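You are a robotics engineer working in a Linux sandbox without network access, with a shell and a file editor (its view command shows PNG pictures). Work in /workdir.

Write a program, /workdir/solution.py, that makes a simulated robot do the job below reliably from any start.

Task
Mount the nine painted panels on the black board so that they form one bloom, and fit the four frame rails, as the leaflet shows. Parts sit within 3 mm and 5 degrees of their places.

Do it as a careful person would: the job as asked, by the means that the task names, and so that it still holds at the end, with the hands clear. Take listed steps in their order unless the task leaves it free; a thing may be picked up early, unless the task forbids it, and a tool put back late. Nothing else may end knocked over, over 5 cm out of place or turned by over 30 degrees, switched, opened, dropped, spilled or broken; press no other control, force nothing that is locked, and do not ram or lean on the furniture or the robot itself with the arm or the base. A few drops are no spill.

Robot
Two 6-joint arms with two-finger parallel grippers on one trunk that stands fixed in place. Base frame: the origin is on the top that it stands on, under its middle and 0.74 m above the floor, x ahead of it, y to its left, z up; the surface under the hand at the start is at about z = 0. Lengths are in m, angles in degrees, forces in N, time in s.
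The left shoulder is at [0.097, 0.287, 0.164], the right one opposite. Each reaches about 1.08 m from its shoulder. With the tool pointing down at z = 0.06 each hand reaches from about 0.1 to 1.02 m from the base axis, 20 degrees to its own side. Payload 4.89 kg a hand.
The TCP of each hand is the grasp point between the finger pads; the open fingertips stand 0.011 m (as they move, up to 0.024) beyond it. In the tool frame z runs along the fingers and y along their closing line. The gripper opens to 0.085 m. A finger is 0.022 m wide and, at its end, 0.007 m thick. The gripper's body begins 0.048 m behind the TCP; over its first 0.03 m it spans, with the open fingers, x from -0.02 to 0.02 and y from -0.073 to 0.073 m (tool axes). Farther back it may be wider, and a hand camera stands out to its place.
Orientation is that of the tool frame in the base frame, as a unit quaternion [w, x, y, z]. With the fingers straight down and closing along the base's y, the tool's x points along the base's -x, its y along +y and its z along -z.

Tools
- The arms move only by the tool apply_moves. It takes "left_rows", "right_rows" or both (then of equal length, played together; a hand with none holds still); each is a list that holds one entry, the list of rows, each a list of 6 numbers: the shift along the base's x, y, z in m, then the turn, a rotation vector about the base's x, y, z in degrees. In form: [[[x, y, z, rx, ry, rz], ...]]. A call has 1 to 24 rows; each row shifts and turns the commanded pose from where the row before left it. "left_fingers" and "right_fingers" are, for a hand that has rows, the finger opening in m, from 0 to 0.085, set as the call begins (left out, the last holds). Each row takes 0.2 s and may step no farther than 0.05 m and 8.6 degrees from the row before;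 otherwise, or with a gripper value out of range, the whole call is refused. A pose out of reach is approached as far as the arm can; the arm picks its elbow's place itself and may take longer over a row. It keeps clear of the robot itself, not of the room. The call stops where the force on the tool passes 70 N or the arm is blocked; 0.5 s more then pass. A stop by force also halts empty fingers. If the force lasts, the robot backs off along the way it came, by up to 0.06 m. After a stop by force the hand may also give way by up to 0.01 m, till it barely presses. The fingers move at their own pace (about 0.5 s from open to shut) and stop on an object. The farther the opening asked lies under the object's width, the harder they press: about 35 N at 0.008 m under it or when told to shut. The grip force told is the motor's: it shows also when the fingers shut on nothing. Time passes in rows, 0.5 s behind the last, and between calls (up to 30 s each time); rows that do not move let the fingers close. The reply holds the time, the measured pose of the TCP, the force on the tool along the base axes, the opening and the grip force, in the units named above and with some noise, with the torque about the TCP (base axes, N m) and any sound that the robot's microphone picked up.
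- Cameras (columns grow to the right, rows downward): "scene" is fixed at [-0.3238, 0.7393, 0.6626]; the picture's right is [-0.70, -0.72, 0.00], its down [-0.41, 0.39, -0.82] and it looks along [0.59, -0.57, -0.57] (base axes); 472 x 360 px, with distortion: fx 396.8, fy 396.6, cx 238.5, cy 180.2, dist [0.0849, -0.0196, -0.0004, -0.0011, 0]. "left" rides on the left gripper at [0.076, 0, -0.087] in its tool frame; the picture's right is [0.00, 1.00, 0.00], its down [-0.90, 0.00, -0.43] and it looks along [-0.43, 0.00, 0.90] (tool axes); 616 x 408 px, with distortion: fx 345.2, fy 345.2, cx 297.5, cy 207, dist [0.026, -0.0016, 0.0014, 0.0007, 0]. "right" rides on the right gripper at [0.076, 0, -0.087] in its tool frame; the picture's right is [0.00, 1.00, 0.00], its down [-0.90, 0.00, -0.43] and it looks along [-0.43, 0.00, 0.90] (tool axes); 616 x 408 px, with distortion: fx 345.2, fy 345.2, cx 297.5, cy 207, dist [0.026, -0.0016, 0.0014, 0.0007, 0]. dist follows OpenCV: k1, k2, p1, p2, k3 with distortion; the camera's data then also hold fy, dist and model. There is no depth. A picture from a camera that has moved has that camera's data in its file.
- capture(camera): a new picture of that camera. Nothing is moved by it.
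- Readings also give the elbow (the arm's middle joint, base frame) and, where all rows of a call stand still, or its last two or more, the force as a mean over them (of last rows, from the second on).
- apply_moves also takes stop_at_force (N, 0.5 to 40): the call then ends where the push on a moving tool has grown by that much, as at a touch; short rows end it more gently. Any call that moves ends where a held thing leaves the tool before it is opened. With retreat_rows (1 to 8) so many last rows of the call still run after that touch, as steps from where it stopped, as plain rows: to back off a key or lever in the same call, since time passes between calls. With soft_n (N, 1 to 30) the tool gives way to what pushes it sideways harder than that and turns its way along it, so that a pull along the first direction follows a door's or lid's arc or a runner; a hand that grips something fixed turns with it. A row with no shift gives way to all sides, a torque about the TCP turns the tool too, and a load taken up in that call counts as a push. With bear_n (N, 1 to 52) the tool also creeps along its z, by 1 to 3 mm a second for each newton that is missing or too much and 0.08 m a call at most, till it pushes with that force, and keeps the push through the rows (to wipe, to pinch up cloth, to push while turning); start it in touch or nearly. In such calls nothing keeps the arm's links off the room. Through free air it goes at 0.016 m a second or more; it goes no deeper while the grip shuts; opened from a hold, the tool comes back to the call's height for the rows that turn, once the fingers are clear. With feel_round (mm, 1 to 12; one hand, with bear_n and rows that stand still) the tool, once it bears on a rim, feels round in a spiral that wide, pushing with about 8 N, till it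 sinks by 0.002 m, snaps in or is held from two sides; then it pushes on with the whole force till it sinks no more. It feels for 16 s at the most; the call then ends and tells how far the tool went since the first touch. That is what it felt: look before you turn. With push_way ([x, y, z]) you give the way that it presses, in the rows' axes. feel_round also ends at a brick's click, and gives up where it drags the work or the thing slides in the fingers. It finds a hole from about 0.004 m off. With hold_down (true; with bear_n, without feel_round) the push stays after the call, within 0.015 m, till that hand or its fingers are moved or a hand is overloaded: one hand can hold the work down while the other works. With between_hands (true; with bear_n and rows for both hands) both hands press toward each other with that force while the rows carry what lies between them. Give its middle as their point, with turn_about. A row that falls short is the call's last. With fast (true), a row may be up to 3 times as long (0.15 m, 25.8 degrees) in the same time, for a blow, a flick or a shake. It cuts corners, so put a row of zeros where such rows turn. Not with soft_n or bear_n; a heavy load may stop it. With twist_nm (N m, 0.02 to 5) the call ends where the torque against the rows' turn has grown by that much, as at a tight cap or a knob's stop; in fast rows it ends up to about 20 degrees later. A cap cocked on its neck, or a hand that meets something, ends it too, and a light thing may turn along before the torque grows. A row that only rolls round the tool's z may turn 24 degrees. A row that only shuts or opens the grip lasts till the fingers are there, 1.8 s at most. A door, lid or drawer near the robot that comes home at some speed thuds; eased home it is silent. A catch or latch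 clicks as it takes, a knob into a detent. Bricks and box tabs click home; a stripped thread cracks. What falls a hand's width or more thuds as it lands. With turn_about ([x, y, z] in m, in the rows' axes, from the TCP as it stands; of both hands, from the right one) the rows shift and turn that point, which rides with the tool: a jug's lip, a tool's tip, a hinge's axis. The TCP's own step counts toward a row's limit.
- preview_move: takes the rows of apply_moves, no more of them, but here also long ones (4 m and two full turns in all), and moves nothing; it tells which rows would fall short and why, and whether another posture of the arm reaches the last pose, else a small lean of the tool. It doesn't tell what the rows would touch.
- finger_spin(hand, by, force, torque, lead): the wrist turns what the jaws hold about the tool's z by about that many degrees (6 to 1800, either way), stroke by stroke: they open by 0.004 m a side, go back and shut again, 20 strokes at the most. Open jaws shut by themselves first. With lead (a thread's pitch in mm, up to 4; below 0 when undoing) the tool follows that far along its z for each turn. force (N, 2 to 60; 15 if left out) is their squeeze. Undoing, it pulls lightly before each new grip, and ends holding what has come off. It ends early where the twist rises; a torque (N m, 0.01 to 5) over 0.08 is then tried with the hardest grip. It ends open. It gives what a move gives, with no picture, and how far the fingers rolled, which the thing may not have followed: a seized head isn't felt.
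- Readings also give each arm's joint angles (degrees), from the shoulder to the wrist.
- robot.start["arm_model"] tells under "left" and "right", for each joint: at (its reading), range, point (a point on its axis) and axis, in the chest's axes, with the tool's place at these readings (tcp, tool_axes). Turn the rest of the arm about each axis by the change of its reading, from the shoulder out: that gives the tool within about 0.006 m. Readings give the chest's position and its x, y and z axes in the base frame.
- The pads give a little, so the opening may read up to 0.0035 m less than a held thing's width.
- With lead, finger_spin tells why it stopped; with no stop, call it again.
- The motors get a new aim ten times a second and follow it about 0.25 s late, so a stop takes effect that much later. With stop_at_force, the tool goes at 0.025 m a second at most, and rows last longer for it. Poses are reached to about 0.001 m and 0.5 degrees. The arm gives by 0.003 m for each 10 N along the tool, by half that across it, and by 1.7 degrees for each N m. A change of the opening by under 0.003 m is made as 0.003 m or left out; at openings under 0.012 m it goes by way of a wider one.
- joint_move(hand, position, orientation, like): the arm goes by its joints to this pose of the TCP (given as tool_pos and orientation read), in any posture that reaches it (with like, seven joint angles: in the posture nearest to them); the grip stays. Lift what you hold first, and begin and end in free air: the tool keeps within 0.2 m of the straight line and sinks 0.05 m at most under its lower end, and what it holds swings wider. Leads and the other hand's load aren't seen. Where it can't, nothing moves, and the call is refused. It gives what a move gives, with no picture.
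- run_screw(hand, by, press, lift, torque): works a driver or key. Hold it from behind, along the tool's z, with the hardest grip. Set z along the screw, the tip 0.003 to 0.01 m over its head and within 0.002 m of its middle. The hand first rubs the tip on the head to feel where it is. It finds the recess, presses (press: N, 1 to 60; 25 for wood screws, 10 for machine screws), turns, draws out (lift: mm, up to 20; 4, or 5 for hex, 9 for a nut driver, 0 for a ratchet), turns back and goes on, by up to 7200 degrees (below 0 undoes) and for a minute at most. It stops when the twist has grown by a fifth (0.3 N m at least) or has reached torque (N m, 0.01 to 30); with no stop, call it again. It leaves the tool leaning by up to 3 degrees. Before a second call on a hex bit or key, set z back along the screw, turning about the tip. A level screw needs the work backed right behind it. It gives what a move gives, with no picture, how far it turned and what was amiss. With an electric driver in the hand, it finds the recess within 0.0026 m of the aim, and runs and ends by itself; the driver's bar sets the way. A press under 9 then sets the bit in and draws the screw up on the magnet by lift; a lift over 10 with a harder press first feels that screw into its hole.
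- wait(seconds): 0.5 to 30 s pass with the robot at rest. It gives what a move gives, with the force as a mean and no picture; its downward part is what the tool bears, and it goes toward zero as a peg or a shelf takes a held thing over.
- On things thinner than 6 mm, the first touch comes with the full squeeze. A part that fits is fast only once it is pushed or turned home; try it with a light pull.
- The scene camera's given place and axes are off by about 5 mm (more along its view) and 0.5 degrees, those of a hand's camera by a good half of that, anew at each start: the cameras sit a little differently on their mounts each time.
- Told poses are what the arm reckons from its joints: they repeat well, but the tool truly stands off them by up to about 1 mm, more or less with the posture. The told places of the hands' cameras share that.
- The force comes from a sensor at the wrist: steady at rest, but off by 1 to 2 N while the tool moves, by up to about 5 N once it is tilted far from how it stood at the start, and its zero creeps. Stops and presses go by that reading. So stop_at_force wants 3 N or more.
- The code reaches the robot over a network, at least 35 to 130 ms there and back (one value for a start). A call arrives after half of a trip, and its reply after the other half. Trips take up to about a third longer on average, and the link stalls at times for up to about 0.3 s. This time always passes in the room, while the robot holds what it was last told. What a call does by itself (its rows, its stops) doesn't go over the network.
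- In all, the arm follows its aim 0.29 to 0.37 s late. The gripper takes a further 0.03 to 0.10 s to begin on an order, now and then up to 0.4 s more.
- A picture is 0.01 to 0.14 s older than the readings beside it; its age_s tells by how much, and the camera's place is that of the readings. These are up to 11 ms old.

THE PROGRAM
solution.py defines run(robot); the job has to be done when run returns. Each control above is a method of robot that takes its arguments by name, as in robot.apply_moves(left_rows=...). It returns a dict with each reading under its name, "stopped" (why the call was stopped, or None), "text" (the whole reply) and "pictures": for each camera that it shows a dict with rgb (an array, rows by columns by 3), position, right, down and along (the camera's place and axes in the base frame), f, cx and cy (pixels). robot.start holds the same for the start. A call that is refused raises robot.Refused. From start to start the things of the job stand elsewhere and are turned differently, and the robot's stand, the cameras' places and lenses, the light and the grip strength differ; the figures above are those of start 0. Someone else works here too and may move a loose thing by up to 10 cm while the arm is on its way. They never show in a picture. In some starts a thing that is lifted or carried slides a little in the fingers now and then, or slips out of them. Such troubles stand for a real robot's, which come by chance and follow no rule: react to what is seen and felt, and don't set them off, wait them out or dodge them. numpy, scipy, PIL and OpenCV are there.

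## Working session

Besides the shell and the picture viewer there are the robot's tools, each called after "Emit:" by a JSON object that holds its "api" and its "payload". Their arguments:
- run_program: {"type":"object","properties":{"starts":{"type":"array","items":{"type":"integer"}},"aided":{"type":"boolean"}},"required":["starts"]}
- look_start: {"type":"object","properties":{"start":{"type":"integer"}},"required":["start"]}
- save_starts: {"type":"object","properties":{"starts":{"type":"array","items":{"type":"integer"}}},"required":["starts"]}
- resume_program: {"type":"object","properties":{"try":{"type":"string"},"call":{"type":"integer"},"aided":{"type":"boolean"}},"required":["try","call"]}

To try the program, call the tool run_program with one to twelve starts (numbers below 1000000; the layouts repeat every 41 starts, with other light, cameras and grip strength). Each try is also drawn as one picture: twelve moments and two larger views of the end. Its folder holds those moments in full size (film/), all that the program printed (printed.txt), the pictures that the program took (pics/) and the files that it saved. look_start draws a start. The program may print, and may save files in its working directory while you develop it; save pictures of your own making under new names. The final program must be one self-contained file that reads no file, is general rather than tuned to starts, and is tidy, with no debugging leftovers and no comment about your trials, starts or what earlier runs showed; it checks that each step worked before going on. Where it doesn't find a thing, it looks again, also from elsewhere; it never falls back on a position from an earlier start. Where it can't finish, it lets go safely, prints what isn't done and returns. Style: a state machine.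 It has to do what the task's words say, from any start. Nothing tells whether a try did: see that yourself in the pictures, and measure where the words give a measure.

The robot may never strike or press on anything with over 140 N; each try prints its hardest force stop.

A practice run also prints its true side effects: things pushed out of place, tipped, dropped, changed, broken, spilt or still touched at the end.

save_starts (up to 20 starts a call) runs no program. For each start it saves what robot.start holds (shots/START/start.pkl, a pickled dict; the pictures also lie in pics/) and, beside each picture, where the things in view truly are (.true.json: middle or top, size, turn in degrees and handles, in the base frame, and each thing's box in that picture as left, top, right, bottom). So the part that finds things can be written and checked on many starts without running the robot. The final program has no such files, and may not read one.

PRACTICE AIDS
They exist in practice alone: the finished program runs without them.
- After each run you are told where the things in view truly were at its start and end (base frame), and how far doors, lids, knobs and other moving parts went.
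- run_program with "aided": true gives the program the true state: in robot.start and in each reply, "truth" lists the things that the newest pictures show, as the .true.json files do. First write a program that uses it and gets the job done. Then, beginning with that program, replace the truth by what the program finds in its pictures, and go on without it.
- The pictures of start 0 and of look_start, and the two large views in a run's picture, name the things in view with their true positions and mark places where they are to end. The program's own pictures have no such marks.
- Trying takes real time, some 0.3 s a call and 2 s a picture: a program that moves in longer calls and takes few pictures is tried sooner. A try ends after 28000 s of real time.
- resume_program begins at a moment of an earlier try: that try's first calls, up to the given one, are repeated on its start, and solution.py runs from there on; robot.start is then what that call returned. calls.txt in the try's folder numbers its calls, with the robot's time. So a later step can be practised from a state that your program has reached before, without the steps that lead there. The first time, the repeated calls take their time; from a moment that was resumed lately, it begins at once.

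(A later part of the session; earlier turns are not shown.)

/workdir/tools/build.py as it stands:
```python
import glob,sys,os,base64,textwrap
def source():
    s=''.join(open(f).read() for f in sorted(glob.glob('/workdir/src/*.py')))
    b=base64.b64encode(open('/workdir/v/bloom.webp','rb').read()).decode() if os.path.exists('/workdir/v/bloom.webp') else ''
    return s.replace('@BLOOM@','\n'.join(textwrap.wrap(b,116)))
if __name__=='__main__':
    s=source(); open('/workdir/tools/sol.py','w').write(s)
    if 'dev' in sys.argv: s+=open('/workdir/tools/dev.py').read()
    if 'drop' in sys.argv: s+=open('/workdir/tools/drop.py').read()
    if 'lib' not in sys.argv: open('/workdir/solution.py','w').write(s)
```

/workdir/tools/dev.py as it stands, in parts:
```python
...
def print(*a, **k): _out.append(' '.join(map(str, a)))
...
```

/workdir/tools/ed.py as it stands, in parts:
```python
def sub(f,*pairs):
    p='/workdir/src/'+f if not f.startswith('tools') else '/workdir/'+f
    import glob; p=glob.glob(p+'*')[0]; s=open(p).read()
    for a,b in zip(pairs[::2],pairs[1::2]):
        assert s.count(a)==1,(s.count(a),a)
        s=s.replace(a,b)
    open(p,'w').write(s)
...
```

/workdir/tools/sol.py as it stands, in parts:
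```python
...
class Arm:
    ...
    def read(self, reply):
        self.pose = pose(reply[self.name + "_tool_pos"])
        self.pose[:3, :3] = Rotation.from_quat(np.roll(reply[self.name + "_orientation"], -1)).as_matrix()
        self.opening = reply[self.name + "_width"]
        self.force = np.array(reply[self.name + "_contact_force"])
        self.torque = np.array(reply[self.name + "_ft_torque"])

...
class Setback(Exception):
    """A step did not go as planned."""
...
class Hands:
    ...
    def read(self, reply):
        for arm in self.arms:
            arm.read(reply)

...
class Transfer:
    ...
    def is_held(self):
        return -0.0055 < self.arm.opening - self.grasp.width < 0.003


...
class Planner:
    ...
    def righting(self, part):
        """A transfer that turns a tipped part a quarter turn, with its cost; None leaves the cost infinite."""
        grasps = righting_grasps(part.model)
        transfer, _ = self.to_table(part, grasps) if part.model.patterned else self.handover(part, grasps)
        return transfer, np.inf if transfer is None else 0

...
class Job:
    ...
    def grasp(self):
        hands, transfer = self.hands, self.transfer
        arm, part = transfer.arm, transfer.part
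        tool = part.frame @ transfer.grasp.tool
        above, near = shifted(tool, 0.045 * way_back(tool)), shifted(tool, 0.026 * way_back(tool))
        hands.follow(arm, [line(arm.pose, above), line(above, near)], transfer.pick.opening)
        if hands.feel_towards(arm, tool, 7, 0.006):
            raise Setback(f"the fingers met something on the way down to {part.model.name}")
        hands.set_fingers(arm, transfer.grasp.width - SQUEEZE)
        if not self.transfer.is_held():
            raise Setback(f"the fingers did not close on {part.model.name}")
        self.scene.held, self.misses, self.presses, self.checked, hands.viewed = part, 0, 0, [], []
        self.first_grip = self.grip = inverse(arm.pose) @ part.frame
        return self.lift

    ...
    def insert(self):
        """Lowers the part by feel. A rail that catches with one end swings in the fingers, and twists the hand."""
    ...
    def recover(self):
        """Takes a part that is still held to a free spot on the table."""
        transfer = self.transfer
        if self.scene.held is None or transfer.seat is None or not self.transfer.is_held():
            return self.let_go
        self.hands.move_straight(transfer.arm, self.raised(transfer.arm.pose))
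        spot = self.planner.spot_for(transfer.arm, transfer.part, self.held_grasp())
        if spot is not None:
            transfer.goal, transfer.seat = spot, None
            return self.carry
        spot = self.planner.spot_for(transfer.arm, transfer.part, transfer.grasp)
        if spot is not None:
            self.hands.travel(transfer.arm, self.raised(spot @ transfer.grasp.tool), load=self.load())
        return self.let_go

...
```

Emit:
{"api": "run_program", "payload": {"starts": [534,550,566,541,523,528,579,585,594,601,612,620], "aided": false}}

```text
start 534: the program ran to its end; ended at 689 s after 437 calls; force stops 0; side effects: none; picture: runs/034_start534/film.png
truly, at the start (base frame, m): painted panel middle [0.489, 0.815, 0.009], turned 11.0 degrees; painted panel middle [0.158, 0.746, 0.009], turned -135.0 degrees; painted panel middle [0.282, 0.6, 0.009], turned -144.0 degrees; painted panel middle [0.405, 0.619, 0.009], turned -176.0 degrees; painted panel middle [0.5, 0.439, 0.009], turned -98.0 degrees; painted panel middle [0.352, 0.71, 0.009], turned 73.0 degrees; painted panel middle [0.502, 0.628, 0.009], turned 34.0 degrees; painted panel middle [0.335, 0.806, 0.009], turned -4.0 degrees; painted panel middle [0.151, 0.539, 0.009], turned -125.0 degrees; short frame rail middle [0.339, 0.269, 0.011], turned 178.0 degrees; long frame rail middle [0.382, 0.216, 0.011], turned 6.0 degrees; short frame rail middle [0.451, 0.154, 0.011], turned 2.0 degrees; long frame rail middle [0.266, 0.071, 0.011], turned -10.0 degrees; back board middle [0.332, 0.43, 0.016], turned -90.0 degrees; framing leaflet middle [0.66, 0.516, 0.133], turned -87.0 degrees; clock leaflet middle [0.646, -0.25, 0.133], turned -90.0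 degrees
truly, at the end (base frame, m): painted panel middle [0.388, 0.494, 0.018], turned -90.0 degrees; painted panel middle [0.388, 0.435, 0.018], turned -90.0 degrees; painted panel middle [0.388, 0.37, 0.018], turned -90.0 degrees; painted panel middle [0.327, 0.494, 0.018], turned -90.0 degrees; painted panel middle [0.327, 0.435, 0.018], turned -90.0 degrees; painted panel middle [0.327, 0.37, 0.018], turned -90.0 degrees; painted panel middle [0.272, 0.494, 0.018], turned -90.0 degrees; painted panel middle [0.272, 0.434, 0.018], turned -90.0 degrees; painted panel middle [0.272, 0.369, 0.018], turned -89.0 degrees; short frame rail middle [0.333, 0.324, 0.02], turned -180.0 degrees; long frame rail middle [0.431, 0.429, 0.02], turned 90.0 degrees; short frame rail middle [0.333, 0.534, 0.02], turned 0.0 degrees; long frame rail middle [0.234, 0.429, 0.02], turned -90.0 degrees; clock leaflet middle [0.646, -0.25, 0.133], turned -90.0 degrees; poured clock face middle [0.337, -0.03, 0.034], turned -70.0 degrees; back board middle [0.333, 0.429, 0.016], turned -90.0 degrees
All panels and rails are seated.

start 550: the program ran to its end; ended at 703 s after 456 calls; force stops 0; side effects: none; picture: runs/034_start550/film.png
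truly, at the start (base frame, m): painted panel middle [0.5, 0.545, 0.009], turned -152.0 degrees; painted panel middle [0.44, 0.612, 0.009], turned 2.0 degrees; painted panel middle [0.276, 0.698, 0.009], turned 170.0 degrees; painted panel middle [0.183, 0.888, 0.009], turned -53.0 degrees; painted panel middle [0.169, 0.592, 0.009], turned 157.0 degrees; painted panel middle [0.431, 0.718, 0.009], turned -175.0 degrees; painted panel middle [0.178, 0.715, 0.009], turned -26.0 degrees; painted panel middle [0.493, 0.83, 0.009], turned 14.0 degrees; painted panel middle [0.359, 0.761, 0.009], turned -141.0 degrees; short frame rail middle [0.327, 0.252, 0.011], turned 7.0 degrees; long frame rail middle [0.332, 0.203, 0.011], turned 0.0 degrees; short frame rail middle [0.386, 0.154, 0.011], turned -1.0 degrees; long frame rail middle [0.423, 0.109, 0.011], turned 179.0 degrees; poured clock face middle [0.337, -0.03, 0.034], turned -70.0 degrees; clock leaflet middle [0.646, -0.25, 0.133], turned -90.0 degrees; clock case middle [0.357, -0.25, 0.021], turned -90.0 degrees
truly, at the end (base frame, m): painted panel middle [0.388, 0.495, 0.018], turned -90.0 degrees; painted panel middle [0.389, 0.436, 0.018], turned -90.0 degrees; painted panel middle [0.388, 0.371, 0.018], turned -90.0 degrees; painted panel middle [0.328, 0.496, 0.018], turned -90.0 degrees; painted panel middle [0.328, 0.436, 0.018], turned -90.0 degrees; painted panel middle [0.328, 0.37, 0.018], turned -90.0 degrees; painted panel middle [0.272, 0.495, 0.018], turned -90.0 degrees; painted panel middle [0.273, 0.436, 0.018], turned -90.0 degrees; painted panel middle [0.272, 0.371, 0.018], turned -88.0 degrees; short frame rail middle [0.333, 0.325, 0.02], turned 0.0 degrees; long frame rail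 middle [0.431, 0.431, 0.02], turned 90.0 degrees; short frame rail middle [0.333, 0.536, 0.02], turned 0.0 degrees; long frame rail middle [0.234, 0.431, 0.02], turned -90.0 degrees; back board middle [0.333, 0.431, 0.016], turned -90.0 degrees; clock movement middle [0.421, -0.414, 0.027], turned -8.0 degrees; peg board middle [0.283, -0.48, 0.01], turned -90.0 degrees
All panels and rails are seated.

start 566: the program ran to its end; ended at 702 s after 443 calls; force stops 0; side effects: none; picture: runs/034_start566/film.png
truly, at the start (base frame, m): painted panel middle [0.251, 0.811, 0.009], turned 127.0 degrees; painted panel middle [0.386, 0.925, 0.009], turned 100.0 degrees; painted panel middle [0.064, 0.628, 0.009], turned -178.0 degrees; painted panel middle [0.389, 0.838, 0.009], turned -99.0 degrees; painted panel middle [0.538, 0.822, 0.009], turned -180.0 degrees; painted panel middle [0.406, 0.725, 0.009], turned 83.0 degrees; painted panel middle [0.095, 0.791, 0.009], turned 116.0 degrees; painted panel middle [0.135, 0.894, 0.009], turned -71.0 degrees; painted panel middle [0.493, 0.744, 0.009], turned 110.0 degrees; short frame rail middle [0.346, 0.366, 0.011], turned -164.0 degrees; long frame rail middle [0.267, 0.294, 0.011], turned -2.0 degrees; short frame rail middle [0.318, 0.22, 0.011], turned 2.0 degrees; long frame rail middle [0.194, 0.183, 0.011], turned 0.0 degrees; poured clock face middle [0.337, 0.07, 0.034], turned -70.0 degrees; clock leaflet middle [0.646, -0.15, 0.133], turned -90.0 degrees; drying puck middle [0.337, 0.07, 0.015], turned -90.0 degrees
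truly, at the end (base frame, m): painted panel middle [0.387, 0.596, 0.018], turned -91.0 degrees; painted panel middle [0.387, 0.535, 0.018], turned -90.0 degrees; painted panel middle [0.387, 0.471, 0.018], turned -90.0 degrees; painted panel middle [0.326, 0.596, 0.018], turned -90.0 degrees; painted panel middle [0.327, 0.536, 0.018], turned -90.0 degrees; painted panel middle [0.327, 0.471, 0.018], turned -90.0 degrees; painted panel middle [0.271, 0.596, 0.018], turned -90.0 degrees; painted panel middle [0.271, 0.536, 0.018], turned -90.0 degrees; painted panel middle [0.271, 0.471, 0.018], turned -90.0 degrees; short frame rail middle [0.331, 0.425, 0.02], turned 180.0 degrees; long frame rail middle [0.233, 0.53, 0.02], turned 90.0 degrees; short frame rail middle [0.331, 0.636, 0.02], turned 0.0 degrees; long frame rail middle [0.43, 0.531, 0.02], turned 90.0 degrees; back board middle [0.331, 0.53, 0.016], turned -90.0 degrees; framing leaflet middle [0.615, 0.454, 0.133], turned -96.0 degrees; peg board middle [0.283, -0.38, 0.01], turned -90.0 degrees
grasp: the fingers did not close on panel 3
All panels and rails are seated.

start 541: the program ran to its end; ended at 815 s after 468 calls; force stops 0; side effects: none; picture: runs/034_start541/film.png
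truly, at the start (base frame, m): painted panel middle [0.322, 0.789, 0.009], turned -98.0 degrees; painted panel middle [0.163, 0.562, 0.009], turned 11.0 degrees; painted panel middle [0.367, 0.906, 0.009], turned -113.0 degrees; painted panel middle [0.386, 0.982, 0.009], turned -122.0 degrees; painted panel middle [0.141, 0.773, 0.009], turned 58.0 degrees; painted panel middle [0.585, 0.761, 0.009], turned -6.0 degrees; painted panel middle [0.45, 0.722, 0.009], turned -25.0 degrees; painted panel middle [0.137, 0.935, 0.009], turned 87.0 degrees; painted panel middle [0.131, 0.688, 0.009], turned 40.0 degrees; short frame rail middle [0.29, 0.358, 0.011], turned 2.0 degrees; long frame rail middle [0.325, 0.314, 0.011], turned 1.0 degrees; short frame rail middle [0.405, 0.239, 0.011], turned 14.0 degrees; long frame rail middle [0.414, 0.137, 0.011], turned -179.0 degrees; poured clock face middle [0.337, 0.07, 0.034], turned -70.0 degrees; clock leaflet middle [0.646, -0.15, 0.133], turned -90.0 degrees; clock case middle [0.357, -0.15, 0.021], turned -90.0 degrees
truly, at the end (base frame, m): painted panel middle [0.387, 0.595, 0.018], turned -91.0 degrees; painted panel middle [0.388, 0.535, 0.018], turned -90.0 degrees; painted panel middle [0.388, 0.471, 0.018], turned -90.0 degrees; painted panel middle [0.327, 0.595, 0.018], turned -90.0 degrees; painted panel middle [0.328, 0.535, 0.018], turned -90.0 degrees; painted panel middle [0.327, 0.471, 0.018], turned -90.0 degrees; painted panel middle [0.272, 0.595, 0.018], turned -91.0 degrees; painted panel middle [0.272, 0.535, 0.018], turned -90.0 degrees; painted panel middle [0.272, 0.471, 0.018], turned -90.0 degrees; short frame rail middle [0.332, 0.425, 0.02], turned 0.0 degrees; long frame rail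 middle [0.234, 0.53, 0.02], turned 90.0 degrees; short frame rail middle [0.332, 0.635, 0.02], turned 0.0 degrees; long frame rail middle [0.431, 0.53, 0.02], turned -90.0 degrees; back board middle [0.332, 0.53, 0.016], turned -90.0 degrees; peg board middle [0.283, -0.38, 0.01], turned -90.0 degrees; framing leaflet middle [0.665, 0.439, 0.133], turned -87.0 degrees
All panels and rails are seated.

start 523: the program ran to its end; ended at 735 s after 441 calls; force stops 0; side effects: none; picture: runs/034_start523/film.png
truly, at the start (base frame, m): painted panel middle [0.502, -0.054, 0.009], turned 41.0 degrees; painted panel middle [0.223, 0.094, 0.009], turned 152.0 degrees; painted panel middle [0.291, 0.294, 0.009], turned 37.0 degrees; painted panel middle [0.123, 0.146, 0.009], turned 126.0 degrees; painted panel middle [0.125, 0.03, 0.009], turned 55.0 degrees; painted panel middle [0.344, 0.394, 0.009], turned 158.0 degrees; painted panel middle [0.177, -0.063, 0.009], turned -157.0 degrees; painted panel middle [0.054, 0.248, 0.009], turned 142.0 degrees; painted panel middle [0.512, 0.247, 0.009], turned -83.0 degrees; short frame rail middle [0.411, -0.227, 0.011], turned 4.0 degrees; long frame rail middle [0.321, -0.291, 0.011], turned -2.0 degrees; short frame rail middle [0.332, -0.331, 0.011], turned 0.0 degrees; long frame rail middle [0.324, -0.389, 0.011], turned -2.0 degrees; framing leaflet middle [0.657, -0.079, 0.133], turned -86.0 degrees; poured clock face middle [0.337, -0.53, 0.034], turned -70.0 degrees; clock leaflet middle [0.646, -0.75, 0.133], turned -90.0 degrees
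truly, at the end (base frame, m): painted panel middle [0.388, -0.005, 0.018], turned -91.0 degrees; painted panel middle [0.387, -0.065, 0.018], turned -90.0 degrees; painted panel middle [0.387, -0.129, 0.018], turned -90.0 degrees; painted panel middle [0.328, -0.005, 0.018], turned -90.0 degrees; painted panel middle [0.327, -0.064, 0.018], turned -91.0 degrees; painted panel middle [0.327, -0.129, 0.018], turned -90.0 degrees; painted panel middle [0.272, -0.004, 0.018], turned -89.0 degrees; painted panel middle [0.272, -0.064, 0.018], turned -90.0 degrees; painted panel middle [0.271, -0.129, 0.018], turned -90.0 degrees; short frame rail middle [0.332, -0.175, 0.02], turned 0.0 degrees; long frame rail middle [0.234, -0.068, 0.02], turned 90.0 degrees; short frame rail middle [0.333, 0.036, 0.02], turned -1.0 degrees; long frame rail middle [0.431, -0.07, 0.02], turned -90.0 degrees; back board middle [0.332, -0.069, 0.016], turned -90.0 degrees; framing leaflet middle [0.657, -0.079, 0.133], turned -86.0 degrees
All panels and rails are seated.

start 528: the program ran to its end; ended at 700 s after 444 calls; force stops 0; side effects: none; picture: runs/034_start528/film.png
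truly, at the start (base frame, m): painted panel middle [0.499, 0.046, 0.009], turned -95.0 degrees; painted panel middle [0.472, 0.252, 0.009], turned 34.0 degrees; painted panel middle [0.489, 0.152, 0.009], turned -140.0 degrees; painted panel middle [0.334, 0.232, 0.009], turned -174.0 degrees; painted panel middle [0.121, -0.016, 0.009], turned -164.0 degrees; painted panel middle [0.307, 0.47, 0.009], turned 28.0 degrees; painted panel middle [0.452, 0.477, 0.009], turned -173.0 degrees; painted panel middle [0.233, 0.246, 0.009], turned -41.0 degrees; short frame rail middle [0.358, -0.146, 0.011], turned 2.0 degrees; long frame rail middle [0.342, -0.2, 0.011], turned -5.0 degrees; short frame rail middle [0.336, -0.244, 0.011], turned 0.0 degrees; long frame rail middle [0.324, -0.289, 0.011], turned 2.0 degrees; framing leaflet middle [0.647, -0.032, 0.133], turned -92.0 degrees; back board middle [0.332, 0.03, 0.016], turned -90.0 degrees; poured clock face middle [0.337, -0.43, 0.034], turned -70.0 degrees
truly, at the end (base frame, m): painted panel middle [0.388, 0.095, 0.018], turned -92.0 degrees; painted panel middle [0.388, 0.035, 0.018], turned -90.0 degrees; painted panel middle [0.387, -0.03, 0.018], turned -90.0 degrees; painted panel middle [0.328, 0.096, 0.018], turned -90.0 degrees; painted panel middle [0.327, 0.036, 0.018], turned -90.0 degrees; painted panel middle [0.327, -0.029, 0.018], turned -90.0 degrees; painted panel middle [0.272, 0.096, 0.018], turned -88.0 degrees; painted panel middle [0.272, 0.036, 0.018], turned -90.0 degrees; painted panel middle [0.272, -0.029, 0.018], turned -89.0 degrees; short frame rail middle [0.332, -0.075, 0.02], turned 0.0 degrees; long frame rail middle [0.431, 0.03, 0.02], turned -90.0 degrees; short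 frame rail middle [0.333, 0.136, 0.02], turned 0.0 degrees; long frame rail middle [0.234, 0.032, 0.02], turned 90.0 degrees; back board middle [0.332, 0.031, 0.016], turned -90.0 degrees; framing leaflet middle [0.647, -0.032, 0.133], turned -92.0 degrees; poured clock face middle [0.337, -0.43, 0.034], turned -70.0 degrees
grasp: the fingers met something on the way down to panel 1
All panels and rails are seated.

start 579: the program ran to its end; ended at 684 s after 452 calls; force stops 0; side effects: none; picture: runs/034_start579/film.png
truly, at the start (base frame, m): painted panel middle [0.295, 0.25, 0.009], turned -22.0 degrees; painted panel middle [0.215, 0.451, 0.009], turned -135.0 degrees; painted panel middle [0.404, 0.323, 0.009], turned -104.0 degrees; painted panel middle [0.257, 0.352, 0.009], turned -12.0 degrees; painted panel middle [0.41, 0.208, 0.009], turned -165.0 degrees; painted panel middle [0.388, 0.411, 0.009], turned -16.0 degrees; painted panel middle [0.448, 0.511, 0.009], turned -85.0 degrees; painted panel middle [0.519, 0.235, 0.009], turned -138.0 degrees; short frame rail middle [0.254, -0.153, 0.011], turned -4.0 degrees; long frame rail middle [0.332, -0.197, 0.011], turned 0.0 degrees; short frame rail middle [0.339, -0.249, 0.011], turned 0.0 degrees; long frame rail middle [0.283, -0.292, 0.011], turned -2.0 degrees; framing leaflet middle [0.601, -0.099, 0.133], turned -101.0 degrees; back board middle [0.332, 0.03, 0.016], turned -90.0 degrees
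truly, at the end (base frame, m): painted panel middle [0.387, 0.095, 0.018], turned -90.0 degrees; painted panel middle [0.387, 0.035, 0.018], turned -90.0 degrees; painted panel middle [0.387, -0.03, 0.018], turned -90.0 degrees; painted panel middle [0.326, 0.095, 0.018], turned -90.0 degrees; painted panel middle [0.326, 0.035, 0.018], turned -90.0 degrees; painted panel middle [0.327, -0.03, 0.018], turned -90.0 degrees; painted panel middle [0.271, 0.095, 0.018], turned -90.0 degrees; painted panel middle [0.271, 0.035, 0.018], turned -90.0 degrees; painted panel middle [0.271, -0.03, 0.018], turned -90.0 degrees; short frame rail middle [0.331, -0.075, 0.02], turned 0.0 degrees; long frame rail middle [0.233, 0.03, 0.02], turned 90.0 degrees; short frame rail middle [0.331, 0.135, 0.02], turned 0.0 degrees; long frame rail middle [0.43, 0.03, 0.02], turned -90.0 degrees; back board middle [0.331, 0.03, 0.016], turned -90.0 degrees; framing leaflet middle [0.601, -0.099, 0.133], turned -101.0 degrees; poured clock face middle [0.337, -0.43, 0.034], turned -70.0 degrees
grasp: the fingers did not close on panel 3
All panels and rails are seated.

start 585: the program ran to its end; ended at 860 s after 534 calls; force stops 0; side effects: none; picture: runs/034_start585/film.png
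truly, at the start (base frame, m): painted panel middle [0.165, 0.334, 0.009], turned 95.0 degrees; painted panel middle [0.208, 0.229, 0.009], turned 174.0 degrees; painted panel middle [0.43, 0.18, 0.009], turned -124.0 degrees; painted panel middle [0.329, 0.135, 0.009], turned -94.0 degrees; painted panel middle [0.247, 0.124, 0.009], turned 73.0 degrees; painted panel middle [0.491, 0.083, 0.009], turned -160.0 degrees; painted panel middle [0.502, 0.283, 0.009], turned -133.0 degrees; painted panel middle [0.366, 0.271, 0.009], turned -19.0 degrees; painted panel middle [0.119, 0.066, 0.009], turned 72.0 degrees; short frame rail middle [0.324, -0.23, 0.011], turned 5.0 degrees; long frame rail middle [0.283, -0.293, 0.011], turned 5.0 degrees; short frame rail middle [0.401, -0.353, 0.011], turned -1.0 degrees; long frame rail middle [0.332, -0.395, 0.011], turned 0.0 degrees; framing leaflet middle [0.675, -0.025, 0.133], turned -91.0 degrees; back board middle [0.332, -0.07, 0.016], turned -90.0 degrees
truly, at the end (base frame, m): painted panel middle [0.388, -0.005, 0.018], turned -90.0 degrees; painted panel middle [0.388, -0.065, 0.018], turned -90.0 degrees; painted panel middle [0.388, -0.13, 0.018], turned -90.0 degrees; painted panel middle [0.328, -0.005, 0.018], turned -90.0 degrees; painted panel middle [0.327, -0.065, 0.018], turned -90.0 degrees; painted panel middle [0.327, -0.13, 0.018], turned -90.0 degrees; painted panel middle [0.272, -0.005, 0.018], turned -89.0 degrees; painted panel middle [0.272, -0.065, 0.018], turned -90.0 degrees; painted panel middle [0.272, -0.129, 0.018], turned -90.0 degrees; short frame rail middle [0.332, -0.175, 0.02], turned 0.0 degrees; long frame rail middle [0.234, -0.07, 0.02], turned 90.0 degrees; short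 frame rail middle [0.333, 0.036, 0.02], turned 0.0 degrees; long frame rail middle [0.431, -0.07, 0.02], turned -90.0 degrees; back board middle [0.332, -0.07, 0.016], turned -90.0 degrees; framing leaflet middle [0.675, -0.025, 0.133], turned -91.0 degrees
grasp: the fingers did not close on panel 3
lift: the right arm did not get through: stopped in row 5 (right hand): the held thing left the tool; the commanded pose is now the measured one
carry: the left arm did not get through: stopped in row 5 (left hand): the held thing left the tool; the commanded pose is now the measured one
All panels and rails are seated.

start 594: the program ran to its end; ended at 682 s after 437 calls; force stops 0; side effects: none; picture: runs/034_start594/film.png
truly, at the start (base frame, m): painted panel middle [0.461, 0.293, 0.009], turned -100.0 degrees; painted panel middle [0.182, 0.24, 0.009], turned -15.0 degrees; painted panel middle [0.481, -0.003, 0.009], turned -104.0 degrees; painted panel middle [0.324, 0.27, 0.009], turned -79.0 degrees; painted panel middle [0.123, -0.033, 0.009], turned -116.0 degrees; painted panel middle [0.208, 0.395, 0.009], turned 137.0 degrees; painted panel middle [0.379, 0.187, 0.009], turned 118.0 degrees; painted panel middle [0.34, 0.404, 0.009], turned -119.0 degrees; painted panel middle [0.182, 0.106, 0.009], turned -85.0 degrees; short frame rail middle [0.347, -0.235, 0.011], turned 176.0 degrees; long frame rail middle [0.304, -0.29, 0.011], turned 2.0 degrees; short frame rail middle [0.268, -0.33, 0.011], turned -1.0 degrees; long frame rail middle [0.355, -0.384, 0.011], turned 0.0 degrees; framing leaflet middle [0.65, -0.106, 0.133], turned -90.0 degrees
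truly, at the end (base frame, m): painted panel middle [0.387, -0.005, 0.018], turned -91.0 degrees; painted panel middle [0.387, -0.066, 0.018], turned -90.0 degrees; painted panel middle [0.387, -0.131, 0.018], turned -90.0 degrees; painted panel middle [0.326, -0.006, 0.018], turned -90.0 degrees; painted panel middle [0.327, -0.065, 0.018], turned -90.0 degrees; painted panel middle [0.327, -0.131, 0.018], turned -90.0 degrees; painted panel middle [0.271, -0.006, 0.018], turned -90.0 degrees; painted panel middle [0.271, -0.066, 0.018], turned -90.0 degrees; painted panel middle [0.271, -0.131, 0.018], turned -90.0 degrees; short frame rail middle [0.332, -0.176, 0.02], turned -180.0 degrees; long frame rail middle [0.233, -0.071, 0.02], turned 90.0 degrees; short frame rail middle [0.331, 0.035, 0.02], turned 0.0 degrees; long frame rail middle [0.43, -0.071, 0.02], turned -90.0 degrees; back board middle [0.332, -0.071, 0.016], turned -90.0 degrees
All panels and rails are seated.

start 601: the program ran to its end; ended at 679 s after 436 calls; force stops 0; side effects: none; picture: runs/034_start601/film.png
truly, at the start (base frame, m): painted panel middle [0.491, -0.057, 0.009], turned 22.0 degrees; painted panel middle [0.416, 0.324, 0.009], turned 63.0 degrees; painted panel middle [0.313, 0.305, 0.009], turned 147.0 degrees; painted panel middle [0.142, 0.291, 0.009], turned 55.0 degrees; painted panel middle [0.254, 0.209, 0.009], turned 34.0 degrees; painted panel middle [0.614, 0.348, 0.009], turned -76.0 degrees; painted panel middle [0.566, 0.257, 0.009], turned -169.0 degrees; painted panel middle [0.433, 0.166, 0.009], turned -171.0 degrees; painted panel middle [0.411, 0.239, 0.009], turned 42.0 degrees; short frame rail middle [0.382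, -0.199, 0.011], turned 4.0 degrees; long frame rail middle [0.267, -0.253, 0.011], turned 2.0 degrees; short frame rail middle [0.342, -0.297, 0.011], turned 1.0 degrees; long frame rail middle [0.318, -0.342, 0.011], turned 2.0 degrees; framing leaflet middle [0.68, -0.012, 0.133], turned -90.0 degrees; back board middle [0.332, -0.02, 0.016], turned -90.0 degrees; poured clock face middle [0.337, -0.48, 0.034], turned -70.0 degrees
truly, at the end (base frame, m): painted panel middle [0.386, 0.046, 0.018], turned -90.0 degrees; painted panel middle [0.387, -0.015, 0.018], turned -90.0 degrees; painted panel middle [0.387, -0.079, 0.018], turned -89.0 degrees; painted panel middle [0.326, 0.045, 0.018], turned -90.0 degrees; painted panel middle [0.327, -0.015, 0.018], turned -90.0 degrees; painted panel middle [0.326, -0.08, 0.018], turned -90.0 degrees; painted panel middle [0.271, 0.045, 0.018], turned -90.0 degrees; painted panel middle [0.271, -0.015, 0.018], turned -90.0 degrees; painted panel middle [0.271, -0.08, 0.018], turned -90.0 degrees; short frame rail middle [0.332, -0.125, 0.02], turned 0.0 degrees; long frame rail middle [0.233, -0.02, 0.02], turned 90.0 degrees; short frame rail middle [0.331, 0.086, 0.02], turned 0.0 degrees; long frame rail middle [0.43, -0.019, 0.02], turned -90.0 degrees; back board middle [0.332, -0.019, 0.016], turned -90.0 degrees; framing leaflet middle [0.68, -0.012, 0.133], turned -90.0 degrees
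All panels and rails are seated.

start 612: the program ran to its end; ended at 729 s after 436 calls; force stops 0; side effects: none; picture: runs/034_start612/film.png
truly, at the start (base frame, m): painted panel middle [0.272, 0.29, 0.009], turned -121.0 degrees; painted panel middle [0.485, 0.361, 0.009], turned -125.0 degrees; painted panel middle [0.21, 0.386, 0.009], turned -20.0 degrees; painted panel middle [0.418, 0.216, 0.009], turned 145.0 degrees; painted panel middle [0.128, 0.09, 0.009], turned 66.0 degrees; painted panel middle [0.485, 0.474, 0.009], turned -105.0 degrees; painted panel middle [0.497, 0.178, 0.009], turned -59.0 degrees; painted panel middle [0.374, 0.478, 0.009], turned -32.0 degrees; painted panel middle [0.406, 0.41, 0.009], turned -15.0 degrees; short frame rail middle [0.415, -0.133, 0.011], turned 7.0 degrees; long frame rail middle [0.3, -0.2, 0.011], turned -4.0 degrees; short frame rail middle [0.345, -0.264, 0.011], turned 3.0 degrees; long frame rail middle [0.49, -0.306, 0.011], turned 178.0 degrees; framing leaflet middle [0.645, 0.027, 0.133], turned -91.0 degrees; clock leaflet middle [0.646, -0.65, 0.133], turned -90.0 degrees
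truly, at the end (base frame, m): painted panel middle [0.387, 0.096, 0.018], turned -91.0 degrees; painted panel middle [0.387, 0.035, 0.018], turned -90.0 degrees; painted panel middle [0.387, -0.029, 0.018], turned -90.0 degrees; painted panel middle [0.326, 0.096, 0.018], turned -90.0 degrees; painted panel middle [0.327, 0.035, 0.018], turned -90.0 degrees; painted panel middle [0.327, -0.029, 0.018], turned -90.0 degrees; painted panel middle [0.271, 0.095, 0.018], turned -90.0 degrees; painted panel middle [0.271, 0.035, 0.018], turned -90.0 degrees; painted panel middle [0.271, -0.03, 0.018], turned -91.0 degrees; short frame rail middle [0.331, -0.075, 0.02], turned 0.0 degrees; long frame rail middle [0.234, 0.03, 0.02], turned 90.0 degrees; short frame rail middle [0.331, 0.135, 0.02], turned 0.0 degrees; long frame rail middle [0.43, 0.03, 0.02], turned 90.0 degrees; back board middle [0.331, 0.03, 0.016], turned -90.0 degrees; framing leaflet middle [0.645, 0.027, 0.133], turned -91.0 degrees
All panels and rails are seated.

start 620: the program ran to its end; ended at 669 s after 432 calls; force stops 0; side effects: none; picture: runs/034_start620/film.png
truly, at the start (base frame, m): painted panel middle [0.295, 0.25, 0.009], turned -22.0 degrees; painted panel middle [0.215, 0.451, 0.009], turned -135.0 degrees; painted panel middle [0.404, 0.323, 0.009], turned -104.0 degrees; painted panel middle [0.257, 0.352, 0.009], turned -12.0 degrees; painted panel middle [0.41, 0.208, 0.009], turned -165.0 degrees; painted panel middle [0.388, 0.411, 0.009], turned -16.0 degrees; painted panel middle [0.448, 0.511, 0.009], turned -85.0 degrees; painted panel middle [0.519, 0.235, 0.009], turned -138.0 degrees; short frame rail middle [0.254, -0.153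, 0.011], turned -4.0 degrees; long frame rail middle [0.332, -0.197, 0.011], turned 0.0 degrees; short frame rail middle [0.339, -0.249, 0.011], turned 0.0 degrees; long frame rail middle [0.283, -0.292, 0.011], turned -2.0 degrees; framing leaflet middle [0.601, -0.099, 0.133], turned -101.0 degrees; back board middle [0.332, 0.03, 0.016], turned -90.0 degrees
truly, at the end (base frame, m): painted panel middle [0.388, 0.095, 0.018], turned -90.0 degrees; painted panel middle [0.388, 0.035, 0.018], turned -90.0 degrees; painted panel middle [0.388, -0.03, 0.018], turned -90.0 degrees; painted panel middle [0.328, 0.096, 0.018], turned -90.0 degrees; painted panel middle [0.328, 0.036, 0.018], turned -90.0 degrees; painted panel middle [0.327, -0.03, 0.018], turned -91.0 degrees; painted panel middle [0.272, 0.096, 0.018], turned -88.0 degrees; painted panel middle [0.272, 0.036, 0.018], turned -90.0 degrees; painted panel middle [0.271, -0.029, 0.018], turned -90.0 degrees; short frame rail middle [0.332, -0.075, 0.02], turned 0.0 degrees; long frame rail middle [0.431, 0.03, 0.02], turned 90.0 degrees; short frame rail middle [0.333, 0.136, 0.02], turned 0.0 degrees; long frame rail middle [0.234, 0.032, 0.02], turned 90.0 degrees; back board middle [0.332, 0.031, 0.016], turned -90.0 degrees; poured clock face middle [0.337, -0.43, 0.034], turned -70.0 degrees; drying puck middle [0.337, -0.43, 0.015], turned -90.0 degrees
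All panels and rails are seated.
```

View /workdir/runs/034_start585/film.png

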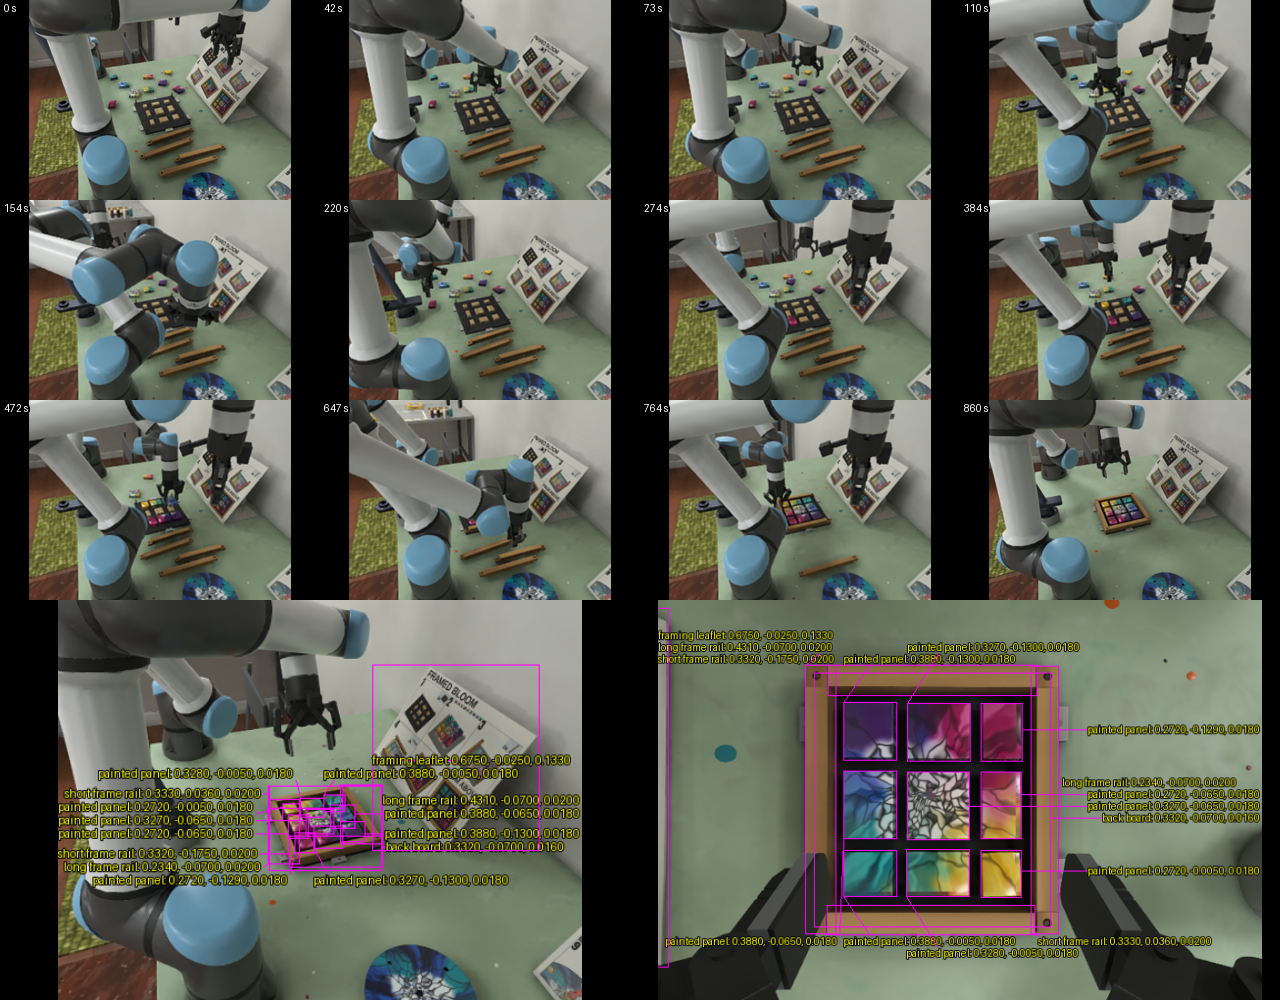

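```bash
cd /workdir && ls runs/034_start585 runs/034_start585/film && cat runs/034_start585/printed.txt
```

```text
runs/034_start585:
calls.txt
film
film.png
pics
printed.txt
solution.py

runs/034_start585/film:
00_0s.png
01_42s.png
02_73s.png
03_110s.png
04_154s.png
05_220s.png
06_274s.png
07_384s.png
08_472s.png
09_647s.png
10_764s.png
11_860s.png
grasp: the fingers did not close on panel 3
lift: the right arm did not get through: stopped in row 5 (right hand): the held thing left the tool; the commanded pose is now the measured one
carry: the left arm did not get through: stopped in row 5 (left hand): the held thing left the tool; the commanded pose is now the measured one
All panels and rails are seated.
```

```bash
cd /workdir && cat tools/tr.sh && cat tools/dev.py && cat tools/drop.py && bash tools/tr.sh 033_start501 505 660 | cut -c1-230
```

```text
#!/bin/bash
# compact trace: tools/tr.sh run [from] [to]
awk -v a=${2:-0} -v b=${3:-99999} '{n=$1+0; if ($0 ~ /^ *[0-9]+ +[0-9]+s/) cur=n; if (cur>=a && cur<=b) print}' runs/$1*/trace.txt | sed -e 's/  */ /g' -e 's/\[ /[/g' -e 's/ \]/]/g' -e 's/ cpu 0\.[0-9]//' | grep -v 'choose>plan' | cut -c1-${W:-170}


# ================= dev wrapper
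import pickle, time as _time, traceback, functools
np.set_printoptions(precision=3, suppress=True, linewidth=170)
def mm(v): return np.round(np.asarray(v) * 1000, 1)
import builtins as _b
_out = []
def print(*a, **k): _out.append(' '.join(map(str, a)))
class Rec:
    def __init__(s, robot):
        s._r = robot; s.Refused = robot.Refused; s.start = robot.start; s.log = []; s.n = 0; s.truth = None; s.t = 0
    def __getattr__(s, name):
        def call(**kw):
            s.n += 1
            if s.n > 1500: raise KeyboardInterrupt
            r = getattr(s._r, name)(**kw)
            e = {k: v for k, v in r.items() if k != 'pictures'}
            if r.get('pictures'):
                e['pictures'] = {c: {k: (cv2.imencode('.png', np.asarray(v))[1] if k == 'rgb' else v) for k, v in p.items()} for c, p in r['pictures'].items()}
            if name == 'capture': s.truth = r.get('truth')
            s.t = r.get('time', s.t)
            s.log.append((name, kw, e))
            if name == 'preview_move' and 'every row is in reach' not in r['text']: print('   PREVIEW', s.n, r['text'][:260])
            if r.get('stopped') and 'changed by as much' not in r['stopped'] and 'it sank' not in r['stopped']: print('   STOP', s.n, r['stopped'][:160])
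            return r
        return call
def _true(job, part, frame):
    if not job.robot.truth: return ''
    kind = 'painted panel' if part.model.patterned else part.model.name.replace(' rail', ' frame rail')
    ts = [t for t in job.robot.truth if t['name'] == kind and (not part.model.patterned or np.allclose(t['size'][1::-1], 2 * part.model.kind.half[:2], atol=6e-4))]
    if not ts: return 'notruth'
    t = min(ts, key=lambda t: norm(t['centre'] - frame[:3, 3])); R = part.model.turn_range
    return f"err {((frame[:3,3]-t['centre'])*1000).round(1)} {(yaw_of(frame)-t['yaw']-(90 if part.model.patterned else 0)+R/2)%R-R/2:.1f} tilt {tilt_of(frame):.1f}/{t['tilt']}"
def _nm(m): return m.name + ('' if m is m.kind else f' TIPPED{m.kind.tipped.index(m)}')
def _trace(name):
    f = getattr(Job, name)
    @functools.wraps(f)
    def g(s):
        n0, c0 = s.robot.n, _time.process_time(); g0 = s.grip
        nxt = f(s); T = s.transfer; info = ''
        if name in ('find_board', 'calibrate', 'survey', 'seek'):
            info = 'missing ' + ','.join(t.model.name for t in [s.scene.board, s.scene.leaflet, s.scene.clock] + s.scene.parts if t.missing)
        if name == 'seek' and not s.part.missing: info += f' | {_nm(s.part.model)} {s.part.frame[:3,3]} yaw {yaw_of(s.part.frame):.0f} ' + _true(s, s.part, s.part.frame)
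        if name in ('survey', 'seek'): info += ' | ' + ' '.join(p.model.name[0] + str([round(x) for x in p.evidence.values()]) for p in s.scene.loose() if not p.model.patterned)
        if name == 'find_board' and s.robot.truth and not s.scene.leaflet.missing: info += ' leaflet ' + str([mm(s.scene.leaflet.frame[:2,3] - t['centre'][:2]) for t in s.robot.truth if t['name'] == 'framing leaflet'])
        if name == 'calibrate': info += ''.join(f"\n      {a.name} {(inverse(CAMERA_MOUNT)@a.mount)[:3,3]*1000} {turn_between(np.eye(4),inverse(CAMERA_MOUNT)@a.mount)} " + ('none' if a.board is None else f"{a.board[:3,3]*1000} {turn_between(np.eye(4),a.board)}") for a in s.hands.arms)
        if name == 'choose' and s.seat: info = f"{s.seat.name} try {s.seat.tries}"
        if name == 'plan': info = f"{T.arm.name} {_nm(T.part.model)} at {T.part.frame[:3,3]} w {T.grasp.width:.3f} tilt {np.degrees(np.arccos(-T.grasp.tool[2,2])):.0f} cost {T.grasp.cost:.1f} open {T.pick.opening:.3f} out {norm(T.pick.way_out):.3f} rel {T.release} {'SEAT' if T.seat else 'RELAY '+str(T.goal[:3,3])}"
        if name == 'approach': info = _true(s, T.part, T.part.frame)
        if name == 'verify': info = s.seat.name + ' ' + _true(s, s.part, s.part.frame) + ' ' + getattr(s, 'dbg', '')
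        if name in ('insert', 'work_in'): info = f'dz {mm(T.arm.pose[2,3]-s.aim[2,3])} calls {s.robot.n-n0} F {T.arm.force}'
        if name == 'grasp': info = f"w {T.arm.opening:.4f} F {T.arm.force}"
        if name in ('align', 'check_entry') and g0 is not None:
            info = (f"B {mm(s.scene.board.frame[:2,3]-T.arm.board[:2,3])} {yaw_of(s.scene.board.frame)-yaw_of(T.arm.board):.2f} " if name == 'align' and T.arm.board is not None else '') + f"slid {mm(s.grip[:3,3]-g0[:3,3])} {turn_between(g0,s.grip).round(1)} rel {T.release} " + (getattr(s, 'dbg', '') + ' ' + _true(s, T.part, s._held) if name == 'check_entry' else _true(s, T.part, s._held))
        s.dbg = ''
        if name not in ('lift', 'carry', 'release', 'rise') or nxt == s.recover: print(f"{n0:4d} {s.robot.t:5.0f}s cpu{_time.process_time()-c0:4.1f} {name}>{nxt and nxt.__name__} {info}")
        return nxt
    setattr(Job, name, g)
for _n in [n for n, f in vars(Job).items() if callable(f) and f.__code__.co_argcount == 1 and n not in ('run', 'goal_frame', 'holds', 'load', 'check_hold', 'held_grasp', 'measure_grip', 'stands_high')]: _trace(_n)
_se = seat_error
def seat_error(part, frame, seats):
    r = _se(part, frame, seats); d = inverse(_job.scene.board.frame); _job.dbg = f"| off {mm((d@frame)[:3,3]-(d@seats[0])[:3,3])} {turn_between(seats[0],frame).round(1)} max {r[0]*1000:.1f} {r[1]*1000:.1f}"
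    return r
_fh = find_in_hand
def find_in_hand(view, *a):
    r = _fh(view, *a); _job._held = view.tool @ r[0]
    return r
def run(robot):
    global _job
    if 'left' not in (robot.start.get('pictures') or {}) or 'right' not in robot.start['pictures']:
        robot.start['pictures'] = {c: robot.capture(camera=c)['pictures'][c] for c in ('left', 'right')}
    rec = Rec(robot); _job = Job(rec)
    try: _job.run()
    except (Exception, KeyboardInterrupt): print(traceback.format_exc()); _b.print(traceback.format_exc()[-600:])
    open('trace.txt', 'w').write('\n'.join(_out) + '\n')
    _b.print(rec.n, 'calls', rec.t, 's; misses', sum('check_entry>align' in l for l in _out), 'presses', sum('press>' in l for l in _out), '|', ' / '.join(l[:90] for l in _out if not l.startswith(' ') and not l[:1].isdigit())[:700])
    st = dict(robot.start)
    pickle.dump((st, rec.log), open('log.pkl', 'wb'))

# ================= dev scenario: let parts fall on purpose, tilted, so that they tumble
_dropped = []
_carry = Job.carry
def carry(s):
    T = s.transfer; arm, part = T.arm, T.part
    rng = np.random.default_rng(int(abs(s.robot.start['left_tool_pos'][0]) * 1e5) + len(_dropped))
    if part in _dropped or T.seat is None or (part.model.patterned and (sum(p.model.patterned for p in _dropped) >= 3 or s.seat.rank < _RANK)):
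        return _carry(s)
    _dropped.append(part)
    for _ in range(30):
        over = rng.random() < OVER_BOARD
        here = s.scene.board.frame[:3, 3] + [*rng.uniform(-0.09, 0.09, 2), 0] if over else arm.pose[:3, 3] + [*rng.uniform(-0.04, 0.04, 2), 0]
        axis = arm.pose[:3, 1] if part.model.patterned else (arm.pose @ s.grip)[:3, 0]
        tool = pose(turn=axis * rng.choice([-1, 1]) * rng.uniform(*ANGLES)) @ arm.pose
        tool[:3, 3] = [here[0], here[1], rng.uniform(*HEIGHTS)]
        if arm.room(tool[None])[0] > 0.01 and arm.clearance(tool[None], s.scene.obstacles(), 0.085, s.load())[0] > 0.005 and s.hands.go(arm, tool, load=s.load()):
            s.hands.set_fingers(arm, 0.085)
            print('   DROPPED', part.model.name, 'over board' if over else '')
            raise Setback('dropped')
    return _carry(s)
Job.carry = carry
OVER_BOARD, ANGLES, HEIGHTS, _RANK = 1.0, (0, 15), (0.065, 0.085), 1
 510 844s recover>let_go 
 510 846s let_go>choose 
 511 846s choose>seek near long rail try 1
 511 850s cpu 2.7 seek>choose missing | long rail TIPPED2 [0.301 -0.045 0.037] yaw 8 err [-2. 0.2 -1.3] -0.1 tilt 1.6/0 | l[661, 891] l[547, 295, 226, 549]
 515 850s cpu 6.5 plan>approach left long rail TIPPED2 at [0.301 -0.045 0.037] w 0.018 tilt 0 cost 1.4 open 0.040 out 0.000 rel 0.0 RELAY [0.38 0.21 0.081]
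 515 869s approach>choose err [-0.3 0.1 0.1] -0.3 tilt 0.3/0
 523 869s plan>approach right long rail at [0.303 -0.045 0.038] w 0.018 tilt 0 cost 1.4 open 0.040 out 0.000 rel 0.0055 SEAT
 523 889s approach>choose err [-0.9 -0.7 1.1] -0.3 tilt 3.6/0
 534 889s cpu 6.8 plan>approach left long rail TIPPED2 at [0.302 -0.046 0.039] w 0.018 tilt 0 cost 1.4 open 0.040 out 0.000 rel 0.0 RELAY [0.38 -0.15 0.081]
 534 908s approach>grasp err [-0.1 -1. 3.3] -0.3 tilt 7.0/0
 542 914s grasp>lift w 0.0184 F [0.4 -0.9 2.1]
 549 949s hand_over>carry 
 560 957s insert>release dz 0.6 calls 1 F [-0.6 -0.1 -0.1]
 564 962s cpu 6.5 plan>approach right long rail TIPPED0 at [0.38 -0.15 0.009] w 0.022 tilt 0 cost 1.4 open 0.044 out 0.000 rel 0.0 RELAY [0.38 -0.18 0.079]
 564 971s cpu 1.1 approach>choose err [0.1 0.3 -0.2] -0.4 tilt 0.0/90
 570 971s cpu 6.6 plan>approach left long rail TIPPED1 at [0.38 -0.151 0.009] w 0.022 tilt 0 cost 1.4 open 0.044 out 0.000 rel 0.0 RELAY [0.35 -0.18 0.079]
 570 991s cpu 1.2 approach>grasp err [0.5 -0.3 -0.2] -0.5 tilt 0.0/90
 579 998s grasp>lift w 0.0220 F [-0.3 -0.6 1.]
 587 1032s hand_over>carry 
 598 1041s insert>release dz 0.7 calls 1 F [-1.4 -0.8 3.]
 602 1046s plan>approach right long rail at [0.35 -0.18 0.011] w 0.018 tilt 0 cost 1.4 open 0.040 out 0.000 rel 0.0055 SEAT
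 602 1049s cpu 1.2 approach>grasp err [-0.7 0.8 -0.3] -0.0 tilt 0.0/0
 608 1056s grasp>lift w 0.0180 F [-0.5 -0.4 0.2]
 614 1066s align>insert B [0. 0.2] 0.23 slid [0.1 0.1 -0.4] [0. -0.3 0.] rel 0.0055 err [-0.6 0.3 0.8] 0.1 tilt 0.5/0
 618 1068s insert>check_entry dz 5.6 calls 1 F [-0.9 -0.2 -1.]
 619 1069s check_entry>release slid [0.1 0.1 0.7] [0. 0.3 -0.1] rel 0.0055 | off [0.2 0.5 4.8] [-0.5 -0.2 0.] max 0.7 5.9 err [-0.6 0.1 -0.2] 0.3 tilt 0.5/1
 624 1080s verify>choose far long rail err [-0.6 -0.1 -0.2] 0.2 tilt 0.3/0 | off [0.1 -0.3 -0.2] [0.3 0. -0.1] max 0.5 0.4
 628 1080s plan>approach right long rail at [0.349 -0.328 0.011] w 0.018 tilt 0 cost 2.5 open 0.040 out 0.000 rel 0.0 SEAT
 628 1091s approach>grasp err [-0.7 1.1 -0.4] 0.1 tilt 0.0/0
 635 1097s grasp>lift w 0.0180 F [-1. -0.6 -0.1]
 DROPPED long rail over board
carry: dropped
 642 1105s recover>let_go 
 642 1106s let_go>choose 
 643 1106s choose>seek near long rail try 4
 643 1110s cpu 2.9 seek>choose missing | long rail [0.36 0.007 0.041] yaw 163 err [-1.5 -0.5 0.7] -0.2 tilt 1.3/1 | l[337, 88, 262, 295]
 647 1110s plan>approach left long rail at [0.36 0.007 0.041] w 0.018 tilt 0 cost 1.4 open 0.040 out 0.000 rel 0.0055 SEAT
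 647 1125s approach>grasp err [-0.1 -0. 0.2] -0.2 tilt 3.2/1
 655 1131s grasp>lift w 0.0180 F [0.2 -0.8 1.2]
```

```bash
cd /workdir && cat > /tmp/e.py <<'E'
import sys; sys.path.insert(0,'/workdir/tools')
from ed import *
sub('h','''        if not self.transfer.is_held():
            raise Setback(f"the fingers did not close''','''        if not transfer.is_held():
            raise Setback(f"the fingers did not close''')
sub('h','transfer.seat is None or not self.transfer.is_held()','transfer.seat is None or not transfer.is_held()')
sub('g','''"""A transfer that turns a tipped part a quarter turn, with its cost; None leaves the cost infinite."""''','''"""A transfer that turns a tipped part a quarter turn, and a cost that is infinite if there is none."""''')
E
python3 /tmp/e.py && python3 tools/build.py lib && python3 - <<'E'
import ast,re,collections
s=open('/workdir/tools/sol.py').read(); t=ast.parse(s)
words=collections.Counter(re.findall(r'[A-Za-z_]\w*',s))
names=set()
for n in ast.walk(t):
    if isinstance(n,(ast.FunctionDef,ast.ClassDef)): names.add(n.name)
    if isinstance(n,ast.Name) and isinstance(n.ctx,ast.Store): names.add(n.id)
    if isinstance(n,ast.Attribute) and isinstance(n.ctx,ast.Store): names.add(n.attr)
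    if isinstance(n,ast.alias): names.add(n.asname or n.name)
print([n for n in names if words[n]<2])
# unused locals / args
for f in ast.walk(t):
    if isinstance(f,ast.FunctionDef):
        st={n.id for n in ast.walk(f) if isinstance(n,ast.Name) and isinstance(n.ctx,ast.Store)}|{a.arg for a in f.args.args}
        ld={n.id for n in ast.walk(f) if isinstance(n,ast.Name) and isinstance(n.ctx,ast.Load)}
        u=st-ld-{'_','self'}
        if u: print(f.name,u)
at_st={n.attr for n in ast.walk(t) if isinstance(n,ast.Attribute) and isinstance(n.ctx,ast.Store)}
at_ld={n.attr for n in ast.walk(t) if isinstance(n,ast.Attribute) and isinstance(n.ctx,ast.Load)}
print(at_st-at_ld, max(map(len,s.splitlines())))
E
sed -n 280,303p src/c_vision.py; python3 tools/build.py dev; python3 -c "
L=[0,2,6,7,10,12,13,14,16,18,19,21,22,23,25,26,28,29,32,34,40]
print([41*16+l for l in L])"
```

```text
[]
{'force'} 120
    frames = np.tile(turned, (len(places), 1, 1))
    frames[:, :3, 3] = np.repeat(places, len(turns), 0)
    if not len(frames):
        return []
    likeness, _, shown = colour_match(view, model, frames, 0.003, thinned(everything[0], 14))
    frames = frames[np.argsort(-likeness * np.minimum(1, shown / least_shown))[:2500]]
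    scores = match(view, model, frames, 0.003, [thinned(indices, 70) for indices in everything], least_shown)
    return best_apart(model, frames, scores, keep, 0.6 * model.half[:2].min() + 0.008)


def best_apart(model, frames, scores, keep, apart):
    """So many of the best poses, no two of them alike."""
    corners, found = np.diag(model.half * [1, 1, 0]), []
    while len(found) < keep and scores.max() > 0.3:
        found.append(frames[scores.argmax()])
        scores = np.where(norm(apply(frames, corners) - apply(found[-1], corners)).max(1) < apart, 0, scores)
    return found


def slide_along(view, model, frame, others, least_shown):
    """The pose of a long thing, shifted along its length to where its ends fit best."""
    steps = np.outer(np.arange(-0.06, 0.06, 0.0015), np.eye(6)[0])
    chosen = unhidden(view, model, frame, others)
    if min(map(len, chosen)) < 8:
[656, 658, 662, 663, 666, 668, 669, 670, 672, 674, 675, 677, 678, 679, 681, 682, 684, 685, 688, 690, 696]
```

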